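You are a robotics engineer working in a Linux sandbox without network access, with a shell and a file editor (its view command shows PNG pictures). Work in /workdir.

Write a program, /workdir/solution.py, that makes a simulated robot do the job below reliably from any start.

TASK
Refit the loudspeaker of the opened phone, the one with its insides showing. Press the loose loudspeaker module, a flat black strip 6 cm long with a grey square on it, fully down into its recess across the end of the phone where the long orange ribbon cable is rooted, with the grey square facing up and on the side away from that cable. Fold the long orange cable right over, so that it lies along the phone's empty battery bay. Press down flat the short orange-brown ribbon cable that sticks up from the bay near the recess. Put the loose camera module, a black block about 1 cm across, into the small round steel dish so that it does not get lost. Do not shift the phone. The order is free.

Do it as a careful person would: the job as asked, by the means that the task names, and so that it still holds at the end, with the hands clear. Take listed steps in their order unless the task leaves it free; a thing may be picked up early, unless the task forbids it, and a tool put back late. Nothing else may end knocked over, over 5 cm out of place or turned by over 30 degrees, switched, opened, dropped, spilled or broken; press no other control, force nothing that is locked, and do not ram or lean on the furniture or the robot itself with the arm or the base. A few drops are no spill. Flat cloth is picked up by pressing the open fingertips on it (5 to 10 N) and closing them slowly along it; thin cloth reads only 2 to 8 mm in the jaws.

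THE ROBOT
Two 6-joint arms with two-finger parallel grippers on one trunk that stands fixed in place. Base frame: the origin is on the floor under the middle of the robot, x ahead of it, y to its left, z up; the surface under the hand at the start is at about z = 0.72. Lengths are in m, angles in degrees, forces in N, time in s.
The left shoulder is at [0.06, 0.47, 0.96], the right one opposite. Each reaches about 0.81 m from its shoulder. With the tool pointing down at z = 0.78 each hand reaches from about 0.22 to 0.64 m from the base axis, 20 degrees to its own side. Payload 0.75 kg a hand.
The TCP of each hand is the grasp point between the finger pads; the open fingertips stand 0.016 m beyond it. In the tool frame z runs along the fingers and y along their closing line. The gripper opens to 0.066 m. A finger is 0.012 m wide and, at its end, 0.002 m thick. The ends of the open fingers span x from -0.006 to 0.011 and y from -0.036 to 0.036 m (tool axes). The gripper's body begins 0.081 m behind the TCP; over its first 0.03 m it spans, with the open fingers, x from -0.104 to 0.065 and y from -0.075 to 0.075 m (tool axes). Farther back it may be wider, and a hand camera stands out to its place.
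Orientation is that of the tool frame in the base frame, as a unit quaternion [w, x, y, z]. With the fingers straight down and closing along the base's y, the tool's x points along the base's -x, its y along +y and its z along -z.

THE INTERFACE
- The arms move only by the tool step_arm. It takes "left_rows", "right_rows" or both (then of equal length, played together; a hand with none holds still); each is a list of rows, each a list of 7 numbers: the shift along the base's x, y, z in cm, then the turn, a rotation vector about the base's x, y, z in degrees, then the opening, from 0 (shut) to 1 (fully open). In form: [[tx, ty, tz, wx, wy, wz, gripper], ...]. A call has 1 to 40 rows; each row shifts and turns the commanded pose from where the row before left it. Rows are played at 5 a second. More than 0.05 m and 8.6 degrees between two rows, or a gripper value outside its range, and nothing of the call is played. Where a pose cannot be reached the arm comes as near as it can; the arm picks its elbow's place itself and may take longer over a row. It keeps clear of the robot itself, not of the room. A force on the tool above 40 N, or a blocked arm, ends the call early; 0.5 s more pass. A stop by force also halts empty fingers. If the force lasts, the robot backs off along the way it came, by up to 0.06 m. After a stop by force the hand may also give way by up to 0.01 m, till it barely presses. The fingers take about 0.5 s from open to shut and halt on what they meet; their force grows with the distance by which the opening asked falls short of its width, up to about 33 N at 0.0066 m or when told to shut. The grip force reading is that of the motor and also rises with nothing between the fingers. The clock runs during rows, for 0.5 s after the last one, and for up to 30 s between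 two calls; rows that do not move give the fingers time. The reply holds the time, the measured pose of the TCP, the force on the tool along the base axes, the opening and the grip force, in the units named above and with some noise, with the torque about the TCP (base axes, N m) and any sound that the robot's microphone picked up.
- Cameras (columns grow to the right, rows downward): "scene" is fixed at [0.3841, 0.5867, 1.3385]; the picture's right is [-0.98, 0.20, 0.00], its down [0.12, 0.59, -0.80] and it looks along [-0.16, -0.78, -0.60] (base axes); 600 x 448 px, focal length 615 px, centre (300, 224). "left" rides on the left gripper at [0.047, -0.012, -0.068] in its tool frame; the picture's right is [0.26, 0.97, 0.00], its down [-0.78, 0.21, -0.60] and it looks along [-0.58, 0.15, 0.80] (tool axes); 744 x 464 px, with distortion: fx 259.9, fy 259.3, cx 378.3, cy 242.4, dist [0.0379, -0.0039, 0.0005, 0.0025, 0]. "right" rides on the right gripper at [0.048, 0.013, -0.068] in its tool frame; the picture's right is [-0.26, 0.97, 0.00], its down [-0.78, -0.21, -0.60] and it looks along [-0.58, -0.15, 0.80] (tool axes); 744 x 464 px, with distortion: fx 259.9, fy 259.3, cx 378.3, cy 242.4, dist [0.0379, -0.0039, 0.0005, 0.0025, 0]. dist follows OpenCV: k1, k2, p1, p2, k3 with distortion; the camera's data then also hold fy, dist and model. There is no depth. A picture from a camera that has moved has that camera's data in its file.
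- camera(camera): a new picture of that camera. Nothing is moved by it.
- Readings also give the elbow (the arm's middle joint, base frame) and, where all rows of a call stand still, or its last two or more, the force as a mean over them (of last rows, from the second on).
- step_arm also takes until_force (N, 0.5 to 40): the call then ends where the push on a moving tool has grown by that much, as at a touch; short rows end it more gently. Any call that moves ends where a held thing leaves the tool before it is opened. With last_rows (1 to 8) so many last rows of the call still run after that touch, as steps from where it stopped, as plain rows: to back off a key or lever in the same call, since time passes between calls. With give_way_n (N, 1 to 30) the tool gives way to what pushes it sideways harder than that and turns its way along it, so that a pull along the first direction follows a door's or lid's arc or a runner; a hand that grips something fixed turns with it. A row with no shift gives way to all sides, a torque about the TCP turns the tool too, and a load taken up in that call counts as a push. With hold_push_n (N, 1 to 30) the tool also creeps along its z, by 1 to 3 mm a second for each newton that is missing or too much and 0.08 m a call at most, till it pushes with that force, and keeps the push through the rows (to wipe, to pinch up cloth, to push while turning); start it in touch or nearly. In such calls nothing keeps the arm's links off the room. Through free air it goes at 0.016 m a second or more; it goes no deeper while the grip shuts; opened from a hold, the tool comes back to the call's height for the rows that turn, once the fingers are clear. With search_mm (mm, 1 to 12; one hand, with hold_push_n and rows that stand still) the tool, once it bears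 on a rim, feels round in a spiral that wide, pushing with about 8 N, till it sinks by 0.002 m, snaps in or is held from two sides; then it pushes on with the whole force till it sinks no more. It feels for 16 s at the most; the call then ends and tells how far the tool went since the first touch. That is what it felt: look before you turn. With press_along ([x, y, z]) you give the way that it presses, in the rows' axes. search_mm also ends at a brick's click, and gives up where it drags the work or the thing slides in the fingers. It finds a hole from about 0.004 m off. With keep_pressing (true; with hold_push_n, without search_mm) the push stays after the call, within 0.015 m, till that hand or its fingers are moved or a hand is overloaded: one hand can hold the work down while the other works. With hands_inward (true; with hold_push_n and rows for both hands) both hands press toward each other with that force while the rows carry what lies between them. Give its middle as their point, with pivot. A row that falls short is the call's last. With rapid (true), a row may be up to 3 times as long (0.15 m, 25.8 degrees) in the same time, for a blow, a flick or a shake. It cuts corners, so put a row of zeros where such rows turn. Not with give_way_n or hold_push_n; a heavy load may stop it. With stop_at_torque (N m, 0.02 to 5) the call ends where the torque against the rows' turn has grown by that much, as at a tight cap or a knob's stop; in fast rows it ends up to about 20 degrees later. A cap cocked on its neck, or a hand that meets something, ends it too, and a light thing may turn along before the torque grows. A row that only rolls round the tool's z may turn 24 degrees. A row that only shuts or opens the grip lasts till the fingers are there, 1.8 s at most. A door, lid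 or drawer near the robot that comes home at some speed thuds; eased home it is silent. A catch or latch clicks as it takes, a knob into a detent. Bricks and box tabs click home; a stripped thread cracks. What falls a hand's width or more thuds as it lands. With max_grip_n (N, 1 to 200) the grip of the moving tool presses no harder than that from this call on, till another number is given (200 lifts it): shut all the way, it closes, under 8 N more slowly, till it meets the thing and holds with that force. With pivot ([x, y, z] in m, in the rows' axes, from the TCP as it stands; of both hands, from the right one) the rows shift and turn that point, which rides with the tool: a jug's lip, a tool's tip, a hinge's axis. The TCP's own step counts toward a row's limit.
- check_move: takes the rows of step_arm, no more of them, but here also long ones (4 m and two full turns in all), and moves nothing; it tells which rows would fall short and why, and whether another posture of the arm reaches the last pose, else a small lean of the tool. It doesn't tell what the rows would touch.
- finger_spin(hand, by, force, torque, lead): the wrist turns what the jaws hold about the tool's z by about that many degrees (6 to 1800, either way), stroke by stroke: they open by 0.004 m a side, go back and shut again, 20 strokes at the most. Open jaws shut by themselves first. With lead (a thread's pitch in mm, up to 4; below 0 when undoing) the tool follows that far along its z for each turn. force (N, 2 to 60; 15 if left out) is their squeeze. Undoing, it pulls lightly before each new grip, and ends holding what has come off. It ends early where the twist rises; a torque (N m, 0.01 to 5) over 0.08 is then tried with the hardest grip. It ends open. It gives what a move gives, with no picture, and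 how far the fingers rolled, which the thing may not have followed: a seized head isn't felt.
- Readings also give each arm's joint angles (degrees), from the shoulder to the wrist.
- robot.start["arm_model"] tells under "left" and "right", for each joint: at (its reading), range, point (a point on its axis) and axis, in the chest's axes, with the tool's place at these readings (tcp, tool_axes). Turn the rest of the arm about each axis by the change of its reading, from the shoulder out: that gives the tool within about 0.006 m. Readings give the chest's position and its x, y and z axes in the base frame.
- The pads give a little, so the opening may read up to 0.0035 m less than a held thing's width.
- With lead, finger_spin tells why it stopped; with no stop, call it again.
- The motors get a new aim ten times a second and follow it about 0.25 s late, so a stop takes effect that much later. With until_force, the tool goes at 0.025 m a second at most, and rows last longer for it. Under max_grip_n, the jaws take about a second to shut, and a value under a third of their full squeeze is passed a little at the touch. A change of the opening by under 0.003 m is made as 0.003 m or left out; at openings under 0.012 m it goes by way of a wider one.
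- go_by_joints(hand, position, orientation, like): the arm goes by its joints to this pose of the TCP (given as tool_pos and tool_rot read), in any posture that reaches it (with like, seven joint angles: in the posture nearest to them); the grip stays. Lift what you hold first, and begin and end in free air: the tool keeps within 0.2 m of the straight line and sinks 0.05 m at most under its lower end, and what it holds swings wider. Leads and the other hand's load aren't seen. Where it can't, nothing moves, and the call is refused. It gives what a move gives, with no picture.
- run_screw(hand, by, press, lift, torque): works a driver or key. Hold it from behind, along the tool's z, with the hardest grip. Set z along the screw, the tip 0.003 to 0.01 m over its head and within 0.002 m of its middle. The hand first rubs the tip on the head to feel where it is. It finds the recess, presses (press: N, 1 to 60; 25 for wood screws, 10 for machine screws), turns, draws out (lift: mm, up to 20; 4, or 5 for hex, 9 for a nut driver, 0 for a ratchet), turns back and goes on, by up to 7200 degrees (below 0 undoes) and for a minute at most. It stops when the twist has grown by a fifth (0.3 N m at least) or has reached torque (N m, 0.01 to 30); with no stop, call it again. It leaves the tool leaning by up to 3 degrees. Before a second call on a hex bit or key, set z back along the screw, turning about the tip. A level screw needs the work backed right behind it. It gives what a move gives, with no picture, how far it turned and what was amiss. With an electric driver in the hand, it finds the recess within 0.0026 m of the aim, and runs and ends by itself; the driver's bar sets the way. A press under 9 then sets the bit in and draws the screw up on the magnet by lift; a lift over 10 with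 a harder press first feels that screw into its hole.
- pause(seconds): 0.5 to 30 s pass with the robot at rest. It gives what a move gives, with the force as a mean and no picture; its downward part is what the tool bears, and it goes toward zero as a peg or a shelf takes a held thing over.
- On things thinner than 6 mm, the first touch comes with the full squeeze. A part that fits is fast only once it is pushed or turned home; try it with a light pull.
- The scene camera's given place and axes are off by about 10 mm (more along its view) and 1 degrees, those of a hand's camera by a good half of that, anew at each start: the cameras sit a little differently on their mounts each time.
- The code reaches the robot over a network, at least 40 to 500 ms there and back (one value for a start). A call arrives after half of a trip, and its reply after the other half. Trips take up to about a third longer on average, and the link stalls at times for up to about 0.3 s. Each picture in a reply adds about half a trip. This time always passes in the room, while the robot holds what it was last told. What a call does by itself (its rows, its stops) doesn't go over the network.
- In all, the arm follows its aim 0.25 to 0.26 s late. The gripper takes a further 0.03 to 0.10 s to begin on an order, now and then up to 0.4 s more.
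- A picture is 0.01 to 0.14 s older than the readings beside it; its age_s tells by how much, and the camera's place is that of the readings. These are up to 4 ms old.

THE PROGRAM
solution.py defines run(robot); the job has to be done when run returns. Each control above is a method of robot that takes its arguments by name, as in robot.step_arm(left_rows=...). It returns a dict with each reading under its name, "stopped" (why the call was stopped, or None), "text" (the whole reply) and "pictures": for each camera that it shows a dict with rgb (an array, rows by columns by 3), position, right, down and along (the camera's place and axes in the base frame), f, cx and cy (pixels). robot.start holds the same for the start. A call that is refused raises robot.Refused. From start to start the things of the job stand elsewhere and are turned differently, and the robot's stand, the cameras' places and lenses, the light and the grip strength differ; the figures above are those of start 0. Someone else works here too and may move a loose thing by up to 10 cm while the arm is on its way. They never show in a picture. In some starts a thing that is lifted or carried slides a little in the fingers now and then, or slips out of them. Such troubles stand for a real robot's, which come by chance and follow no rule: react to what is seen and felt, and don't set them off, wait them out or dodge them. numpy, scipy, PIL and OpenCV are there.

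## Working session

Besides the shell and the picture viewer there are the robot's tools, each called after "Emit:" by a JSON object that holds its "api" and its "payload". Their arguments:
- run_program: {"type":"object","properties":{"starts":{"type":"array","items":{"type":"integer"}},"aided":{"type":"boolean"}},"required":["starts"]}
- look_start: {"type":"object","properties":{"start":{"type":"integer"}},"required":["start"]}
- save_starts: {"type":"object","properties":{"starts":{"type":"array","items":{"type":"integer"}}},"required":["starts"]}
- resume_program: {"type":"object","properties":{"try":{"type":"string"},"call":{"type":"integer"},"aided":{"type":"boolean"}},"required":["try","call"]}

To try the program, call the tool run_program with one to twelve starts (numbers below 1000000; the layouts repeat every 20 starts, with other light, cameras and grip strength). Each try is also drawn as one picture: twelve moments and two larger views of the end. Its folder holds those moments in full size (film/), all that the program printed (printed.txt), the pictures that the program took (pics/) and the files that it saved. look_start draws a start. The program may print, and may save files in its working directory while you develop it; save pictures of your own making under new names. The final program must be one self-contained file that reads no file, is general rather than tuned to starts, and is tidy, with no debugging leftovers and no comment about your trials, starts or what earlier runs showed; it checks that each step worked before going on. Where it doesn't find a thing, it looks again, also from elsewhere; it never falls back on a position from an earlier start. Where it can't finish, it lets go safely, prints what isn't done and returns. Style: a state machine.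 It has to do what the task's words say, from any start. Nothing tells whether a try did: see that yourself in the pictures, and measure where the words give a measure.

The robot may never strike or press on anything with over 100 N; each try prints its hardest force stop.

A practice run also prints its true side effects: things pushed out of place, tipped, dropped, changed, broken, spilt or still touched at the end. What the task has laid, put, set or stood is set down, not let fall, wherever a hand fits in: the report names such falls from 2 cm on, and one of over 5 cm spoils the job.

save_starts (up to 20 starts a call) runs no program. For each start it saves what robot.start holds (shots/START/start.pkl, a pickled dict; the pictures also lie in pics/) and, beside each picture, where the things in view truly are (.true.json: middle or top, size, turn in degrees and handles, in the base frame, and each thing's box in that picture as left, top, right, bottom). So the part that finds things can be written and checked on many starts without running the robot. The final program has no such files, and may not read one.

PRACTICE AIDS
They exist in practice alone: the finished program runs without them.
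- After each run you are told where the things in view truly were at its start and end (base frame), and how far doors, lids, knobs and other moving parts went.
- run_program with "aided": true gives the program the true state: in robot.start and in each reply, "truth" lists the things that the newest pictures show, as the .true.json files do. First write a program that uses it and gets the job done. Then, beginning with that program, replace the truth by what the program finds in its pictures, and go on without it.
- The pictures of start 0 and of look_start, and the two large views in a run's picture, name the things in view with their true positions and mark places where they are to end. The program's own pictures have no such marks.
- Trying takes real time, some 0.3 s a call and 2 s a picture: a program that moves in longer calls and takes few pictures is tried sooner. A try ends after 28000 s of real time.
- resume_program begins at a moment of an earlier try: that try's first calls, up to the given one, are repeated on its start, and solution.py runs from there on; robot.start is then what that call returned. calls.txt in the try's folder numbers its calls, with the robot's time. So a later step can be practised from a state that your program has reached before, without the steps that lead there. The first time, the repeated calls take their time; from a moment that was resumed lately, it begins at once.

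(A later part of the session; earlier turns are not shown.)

View /workdir/v/m.png

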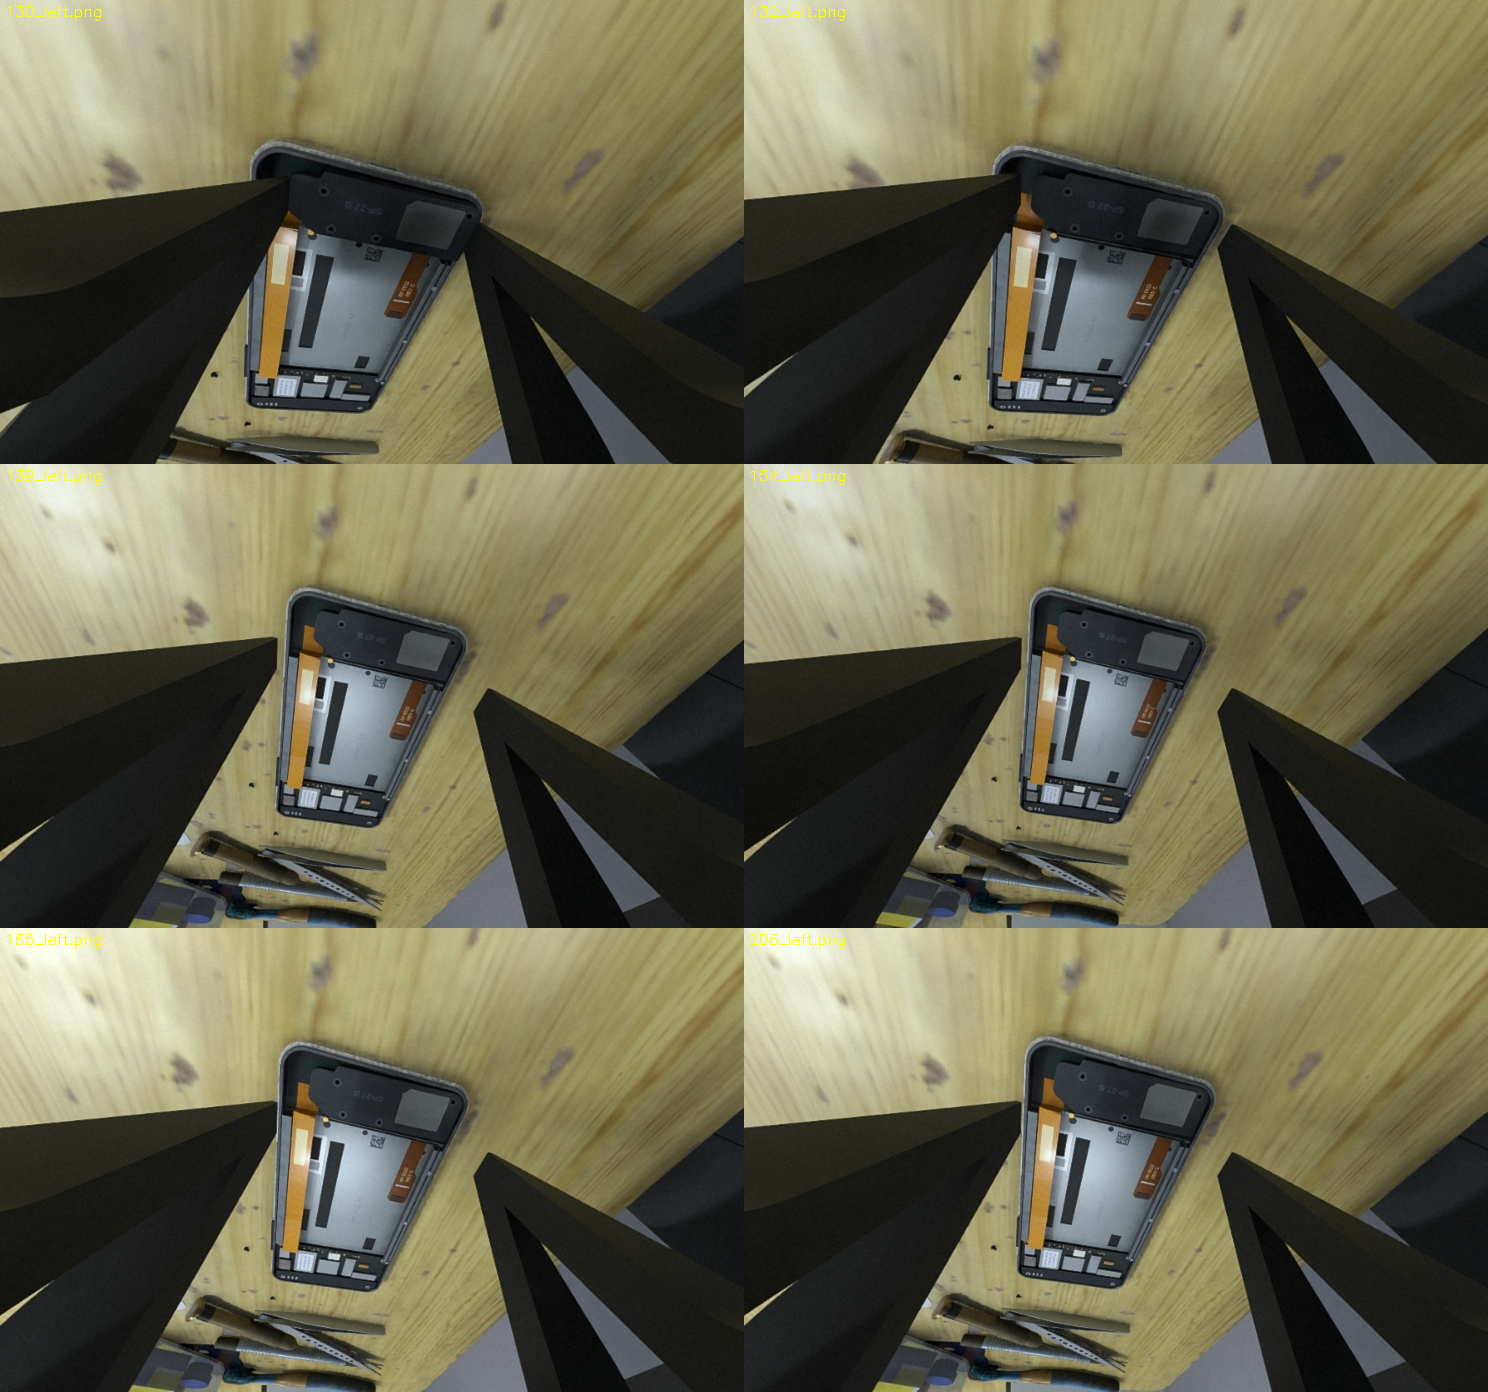

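```bash
cd /workdir && wc -l src/*.py && cat src/10_geometry.py src/20_views.py
```

```text
   86 src/10_geometry.py
  258 src/20_views.py
  145 src/25_things.py
  282 src/30_arm.py
  313 src/40_job.py
 1084 total
"""Refit a phone's loudspeaker, lay down its two ribbon cables and put its camera module in the dish.

Each hand calibrates its camera on its own fingertips and its joints on the grain of the table.
All lengths are in metres; angles are in radians unless a name says otherwise.
"""
import functools
import itertools

import cv2
import numpy as np
from scipy.spatial.transform import Rotation

TABLE = 0.72
MM = 0.001
X, Y, Z = np.eye(3)


class Failed(Exception):
    """A step did not work; the message says what was seen."""


class Moved(Failed):
    """A thing is no longer where a move was planned for."""


# ---------------------------------------------------------------- geometry

def turn(vector):
    """Rotation matrix of a rotation vector."""
    return cv2.Rodrigues(np.array(vector, float))[0]


def turn_vector(matrix):
    return Rotation.from_matrix(matrix).as_rotvec()


def unit(vectors):
    vectors = np.asarray(vectors, float)
    return vectors / np.maximum(np.linalg.norm(vectors, axis=-1, keepdims=True), 1e-12)


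def wrapped(angle, period=2 * np.pi):
    return (angle + period / 2) % period - period / 2


class Pose:
    """A rigid placement; `pose @ other` chains placements or maps points."""

    def __init__(self, R=np.eye(3), t=(0, 0, 0)):
        self.R, self.t = np.array(R, float), np.array(t, float)

    @classmethod
    def flat(cls, x, y, yaw, z=TABLE):
        return cls(turn(Z * yaw), (x, y, z))

    def __matmul__(self, other):
        if isinstance(other, Pose):
            return Pose(self.R @ other.R, self.R @ other.t + self.t)
        return np.asarray(other, float) @ self.R.T + self.t

    def inv(self):
        return Pose(self.R.T, -self.t @ self.R)

    def moved(self, step):
        """Shifted by step[:3] and, if given, turned about its own origin by step[3:]."""
        return Pose(turn(step[3:]) @ self.R if len(step) > 3 else self.R, self.t + step[:3])

    def step_to(self, other):
        return np.r_[other.t - self.t, turn_vector(other.R @ self.R.T)]

    @property
    def yaw(self):
        return np.arctan2(self.R[1, 0], self.R[0, 0])


def solve(misfit, x, spread, softness=0.7, rounds=4):
    """Robust least squares: minimise misfit(x), with x expected within `spread` of zero."""
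    x, prior = np.array(x, float), np.ones(len(x)) / np.square(spread)
    for _ in range(rounds):
        r = misfit(x)
        J = np.stack([(misfit(x + 1e-6 * e) - r) / 1e-6 for e in np.eye(len(x))], 1)
        scale = max(softness, 1.5 * np.median(np.abs(r))) if len(r) else softness
        weighted = J.T / (1 + (r / scale) ** 2)
        x -= np.linalg.solve(weighted @ J + np.diag(prior), weighted @ r + prior * x)
    return x


# ---------------------------------------------------------------- pictures

TIP = Pose(t=(0.0035, 0, 0.016))        # middle of the fingers' ends, in the tool frame
TIP_HALF_WIDTH = 4.9 * MM
TIP_THICKNESS = 2.1 * MM
FULL_OPENING = 0.066
OUTER_EDGE = np.array([0.205, 0.43, -1])    # run of a finger's edges, back from its end
INNER_EDGE = np.array([-0.354, 0.096, -1])


def sample(image, pixels):
    """Values of a one-channel float image at these pixels; NaN outside it."""
    flat = pixels.reshape(1, -1, 2).astype(np.float32)
    parts = [cv2.remap(image, flat[:, i:i + 30000], None, cv2.INTER_LINEAR, borderValue=np.nan)
             for i in range(0, flat.shape[1], 30000)]
    return np.concatenate(parts, 1).reshape(pixels.shape[:-1])


def blurred(image, sigma, weight=None):
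    if weight is None:
        return cv2.GaussianBlur(image, (0, 0), sigma)
    return blurred(image * weight, sigma) / (blurred(weight, sigma) + 1e-6)


def disc(size):
    return cv2.getStructuringElement(cv2.MORPH_ELLIPSE, (size, size))


def given_place(picture):
    axes = np.array([picture["right"], picture["down"], picture["along"]]).T
    return Pose(Rotation.from_matrix(axes).as_matrix(), picture["position"])


class Grid:
    """A level raster of points around the origin of `frame`; rows run along its x, columns along its y."""

    def __init__(self, frame, half_x, half_y, cell):
        self.frame, self.cell = frame, cell
        self.half = np.array([round(half_x / cell), round(half_y / cell)])

    def at(self, cells):
        xy = (np.asarray(cells, float) - self.half) * self.cell
        return self.frame @ np.concatenate([xy, np.zeros_like(xy[..., :1])], -1)

    def cell_of(self, points):
        return (self.frame.inv() @ points)[..., :2] / self.cell + self.half

    def points(self):
        return self.at(np.moveaxis(np.indices(2 * self.half + 1), 0, -1))


class View:
    """A hand camera's picture, with the camera's true pose once that is known."""

    def __init__(self, picture, arm, joints):
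        self.arm, self.joints, self.opening = arm, joints, arm.opening
        self.pose = given_place(picture)
        self.focal = np.array([picture["f"], picture.get("fy", picture["f"])])
        self.centre = np.array([picture["cx"], picture["cy"]]) - 0.5
        self.dist = np.array(picture.get("dist", np.zeros(5)), float)
        self.rgb = picture["rgb"].astype(np.float32)
        self.grey = self.rgb.mean(2)
        self._sort_pixels()

    def _sort_pixels(self):
        """Take the table's colour as the reference for tint and brightness, and mask the bare table."""
        smooth = blurred(self.rgb, 1.2) + 4
        level = smooth.mean(2)
        red, blue = np.log(smooth[..., 0] / smooth[..., 1]), np.log(smooth[..., 2] / smooth[..., 1])
        sandy = (level > 0.5 * np.percentile(level, 90)) & (red - blue > 0.2)
        if sandy.sum() < 1000:
            sandy = level >= np.percentile(level, 90)
        self.table_level = np.median(level[sandy])
        self.red = red - np.median(red[sandy])
        self.yellow = blue / min(np.median(blue[sandy]), -0.1)
        self.light = level / self.table_level
        tan = blurred(self.rgb[..., :2].mean(2) - self.rgb[..., 2], 0.7)
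        self.tan = np.clip(tan / max(np.median(tan[sandy]), 10), -0.2, 1)
        wood = (np.abs(self.red) < 0.13) & (self.yellow > 0.3) & (self.yellow < 1.7) & (self.light > 0.4)
        wood = cv2.morphologyEx(wood.astype(np.uint8), cv2.MORPH_OPEN, disc(5))
        _, labels, stats, _ = cv2.connectedComponentsWithStats(1 - wood)
        speck = stats[:, cv2.CC_STAT_AREA] < 500
        speck[np.unique(labels[self.light < 0.3])] = False
        self.wood = (wood | speck[labels]).astype(np.float32)

    @property
    def cell(self):
        """What one pixel covers on the table below the camera."""
        return (self.pose.t[2] - TABLE) / self.focal[0]

    def project(self, points, pose=None):
        local = (pose or self.pose).inv() @ points
        depth = np.maximum(local[..., 2], 1e-3)
        x, y = local[..., 0] / depth, local[..., 1] / depth
        k1, k2, p1, p2, _ = self.dist
        r = np.minimum(x * x + y * y, 6)
        gain = 1 + k1 * r + k2 * r * r
        bent = np.stack([x * gain + 2 * p1 * x * y + p2 * (r + 2 * x * x),
                         y * gain + 2 * p2 * x * y + p1 * (r + 2 * y * y)], -1)
        return bent * self.focal + self.centre

    def rays(self, pixels):
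        bent = ((np.asarray(pixels, float) - self.centre) / self.focal).reshape(-1, 1, 2)
        straight = cv2.undistortPointsIter(bent, np.eye(3), self.dist, None, None, (3, 20, 1e-9)).reshape(-1, 2)
        return np.c_[straight, np.ones(len(straight))]

    def ground(self, rays, pose=None, z=TABLE):
        pose = pose or self.pose
        way = rays @ pose.R.T
        return pose.t + way * ((z - pose.t[2]) / np.minimum(way[:, 2], -1e-3))[:, None]

    def from_above(self, grid, *images):
        """The images as they would look on the grid; NaN where the picture does not reach."""
        pixels = self.project(grid.points()).astype(np.float32)
        return [cv2.remap(image, pixels, None, cv2.INTER_LINEAR, borderValue=(np.nan,) * 3) for image in images]

    def detail(self, points):
        """How many pixels cover a square millimetre of the table at these points."""
        away = points - self.pose.t
        depth = np.maximum(away @ self.pose.R[:, 2], 0.5 * np.linalg.norm(away, axis=-1))
        return (self.focal[0] * MM) ** 2 * np.abs(away[..., 2]) / depth ** 3

    def clear(self, margin=2):
        """1 where the hand's own fingers do not hide the room."""
        mask = np.ones(self.grey.shape, np.uint8)
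        for side in (-1, 1):
            rings = []
            for back, front, rear, inner, outer in ((0, 4.9, -4.9, 0, 2.1), (35, 15, -17.5, 3, 17.5),
                                                    (50, 22, -23, 4, 32), (75, 24, -27, 4, 36), (100, 24, -27, 4, 36)):
                rings.append([(x * MM, side * (self.opening / 2 + y * MM), -back * MM)
                              for x in (front, rear) for y in (inner, outer)])
            for near, far in zip(rings, rings[1:]):
                corners = np.array(near + far)
                spans = np.linspace(corners[:, None], corners[None], 9).reshape(-1, 3)
                spans = spans[(self.arm.mount.inv() @ spans)[:, 2] > 0.008]
                if len(spans):
                    pixels = np.clip(self.project(spans, self.arm.mount), -3000, 3000)
                    cv2.fillConvexPoly(mask, cv2.convexHull(np.round(pixels).astype(np.int32)), 0)
        return cv2.erode(mask, disc(2 * margin + 1)).astype(np.float32)


class Edges:
    """Points on the edges of a thing, each with the edge's run and the direction to its brighter side."""

    def __init__(self, lines, spacing):
        rows = []
        for start, end, brighter in lines:
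            start, end = np.array(start, float), np.array(end, float)
            count = max(2, round(np.linalg.norm(end - start) / spacing))
            rows += [(start + (end - start) * (k + 1) / (count + 1), unit(end - start), unit(brighter))
                     for k in range(count)]
        self.points, self.run, self.brighter = np.moveaxis(np.array(rows), 1, 0)

    def seen(self, view, camera):
        """Pixels and pixel normals of the edges, for a camera placed in the thing's frame."""
        pixels = view.project(self.points, camera)
        normals = unit(view.project(self.points + 1e-4 * self.run, camera) - pixels)[:, ::-1] * (1, -1)
        side = ((view.project(self.points + 1e-4 * self.brighter, camera) - pixels) * normals).sum(1)
        return pixels, normals * np.where(side < 0, -1, 1)[:, None]

    def find(self, view, image, camera, reach, least, clear=None):
        """Look across each edge for the rise in brightness; gives a misfit function and who was found."""
        pixels, normals = self.seen(view, camera)
        steps = np.arange(-reach - 1.5, reach + 1.6, 0.5)
        profile = sample(image, pixels[:, None] + normals[:, None] * steps[:, None])
        rise, steps = np.nan_to_num(profile[:, 4:] - profile[:, :-4], nan=-1), steps[2:-2]
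        best = (rise * (1 - 0.3 * (steps / reach) ** 2))[:, 1:-1].argmax(1) + 1
        before, peak, after = (rise[np.arange(len(best)), best + k] for k in (-1, 0, 1))
        offset = steps[best] + 0.25 * np.clip((before - after) / np.minimum(before - 2 * peak + after, -1e-9), -2, 2)
        visible = np.isfinite(profile).all(1) if clear is None else sample(clear, pixels) > 0.99
        found = visible & (peak > least) & (peak > 0.9 * np.maximum(before, after))
        marks, normals = (pixels + normals * offset[:, None])[found], normals[found]
        return lambda pose: ((view.project(self.points[found], pose) - marks) * normals).sum(1), found, visible


def finger_edges(opening):
    lines = []
    for side in (-1, 1):
        mirror = np.array([1, side, 1])
        front = np.array([TIP_HALF_WIDTH, opening / 2, 0]) * mirror
        rear = front * (-1, 1, 1)
        outer = front + Y * side * TIP_THICKNESS
        lines += [(front, rear, Z - Y * side), (outer, outer + 0.025 * OUTER_EDGE * mirror, X + Y * side),
                  (rear, rear + 0.025 * INNER_EDGE * mirror, -X - Y * side)]
    return Edges(lines, 1.5 * MM)


def find_mount(views, nominal):
    """The camera's pose in the fingertip frame, from the fingers' outline in pictures at one opening."""
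    view, edges = views[0], finger_edges(views[0].opening)
    image = np.minimum(np.max([v.grey / v.table_level for v in views], 0), 0.85).astype(np.float32)
    pixels, normals = edges.seen(view, nominal)
    shift = np.zeros(3)
    for span, step, across in ((0.02, 0.002, 5), (0.003, 0.0007, 2.5)):
        ticks = np.arange(-span, span + 1e-9, step)
        shifts = shift + np.array(list(itertools.product(ticks, ticks, 2 * ticks))) @ nominal.R.T
        pixels, soft = view.project(edges.points - shifts[:, None], nominal), blurred(image, across / 2)
        contrast = sample(soft, pixels + normals * across) - sample(soft, pixels - normals * across)
        shift = shifts[np.nan_to_num(contrast).mean(1).argmax()]
    step = np.r_[shift, 0, 0, 0]
    for reach in (5, 3, 2):
        misfit, found, _ = edges.find(view, image, nominal.moved(step), reach, 0.06)
        step = solve(lambda s: misfit(nominal.moved(s)), step, [0.03] * 3 + [0.025] * 3, 0.4)
    if (np.abs(misfit(nominal.moved(step))) < 0.7).sum() < 0.6 * len(found):
        raise Failed("the fingertips are not clear in the picture")
    return nominal.moved(step)


def match_grain(first, second, search):
    """Rays of the same marks in the table's grain, as seen in two views."""
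    none, half = np.zeros((0, 3)), 10
    low = min(first, second, key=lambda v: v.cell)
    cell, span = max(first.cell, second.cell), 1.5 * (low.pose.t[2] - TABLE)
    grid = Grid(Pose(t=(*low.ground(Z[None])[0, :2], TABLE)), span, span, cell)
    textures, masks = [], []
    for view in (first, second):
        shade = blurred(np.log(view.rgb[..., :2].mean(2) + 10), 0.6 * cell / view.cell)
        shade, mask = np.nan_to_num(view.from_above(grid, shade, cv2.erode(view.wood, disc(5))))
        mask = (mask > 0.99).astype(np.float32)
        textures.append((blurred(shade, 0.8, mask) - blurred(shade, 5, mask)) * mask)
        masks.append(cv2.blur(mask, (2 * half + 1,) * 2))
    usable = ((masks[0] > 0.9) & (masks[1] > 0.7)).astype(np.uint8)
    corners = cv2.goodFeaturesToTrack(textures[0], 200, 0.003, 9, mask=usable, blockSize=7)
    if corners is None:
        return none, none
    reach = int(search / cell) + 2
    here, there = (np.pad(texture, half + reach) for texture in textures)
    size, pairs = 2 * half + 1, []
    for col, row in corners.reshape(-1, 2).astype(int):
        score = cv2.matchTemplate(there[row:row + size + 2 * reach, col:col + size + 2 * reach],
                                  here[row + reach:row + reach + size, col + reach:col + reach + size],
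                                  cv2.TM_CCOEFF_NORMED)
        i, j = np.unravel_index(score.argmax(), score.shape)
        if score[i, j] < 0.6 or min(i, j) == 0 or max(i, j) == 2 * reach:
            continue
        w = score[i - 1:i + 2, j - 1:j + 2]
        skew = (w[2, 2] + w[0, 0] - w[0, 2] - w[2, 0]) / 4
        bend = np.array([[w[2, 1] + w[0, 1] - 2 * w[1, 1], skew], [skew, w[1, 2] + w[1, 0] - 2 * w[1, 1]]])
        if np.linalg.eigvalsh(bend).max() < -0.015:
            fine = np.linalg.solve(bend, [w[0, 1] - w[2, 1], w[1, 0] - w[1, 2]]) / 2
            pairs.append([row, col, row + i - reach + fine[0], col + j - reach + fine[1]])
    if len(pairs) < 10:
        return none, none
    pairs = np.array(pairs)
    _, agree = cv2.findHomography(pairs[:, :2], pairs[:, 2:], cv2.USAC_MAGSAC, 1.5)
    if agree is None or agree.sum() < 10:
        return none, none
    pairs = pairs[agree.ravel() > 0]
    local = first.pose.inv() @ grid.at(pairs[:, :2]), second.pose.inv() @ grid.at(pairs[:, 2:])
    return [points / points[:, 2:] for points in local]


def grain_misfit(view, pose, rays, other_pose, other_rays):
    """By how many pixels the table marks of one view miss their twins in another."""
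    local = other_pose.inv() @ view.ground(rays, pose)
    return ((local[:, :2] / local[:, 2:] - other_rays[:, :2]) * view.focal).ravel()
```

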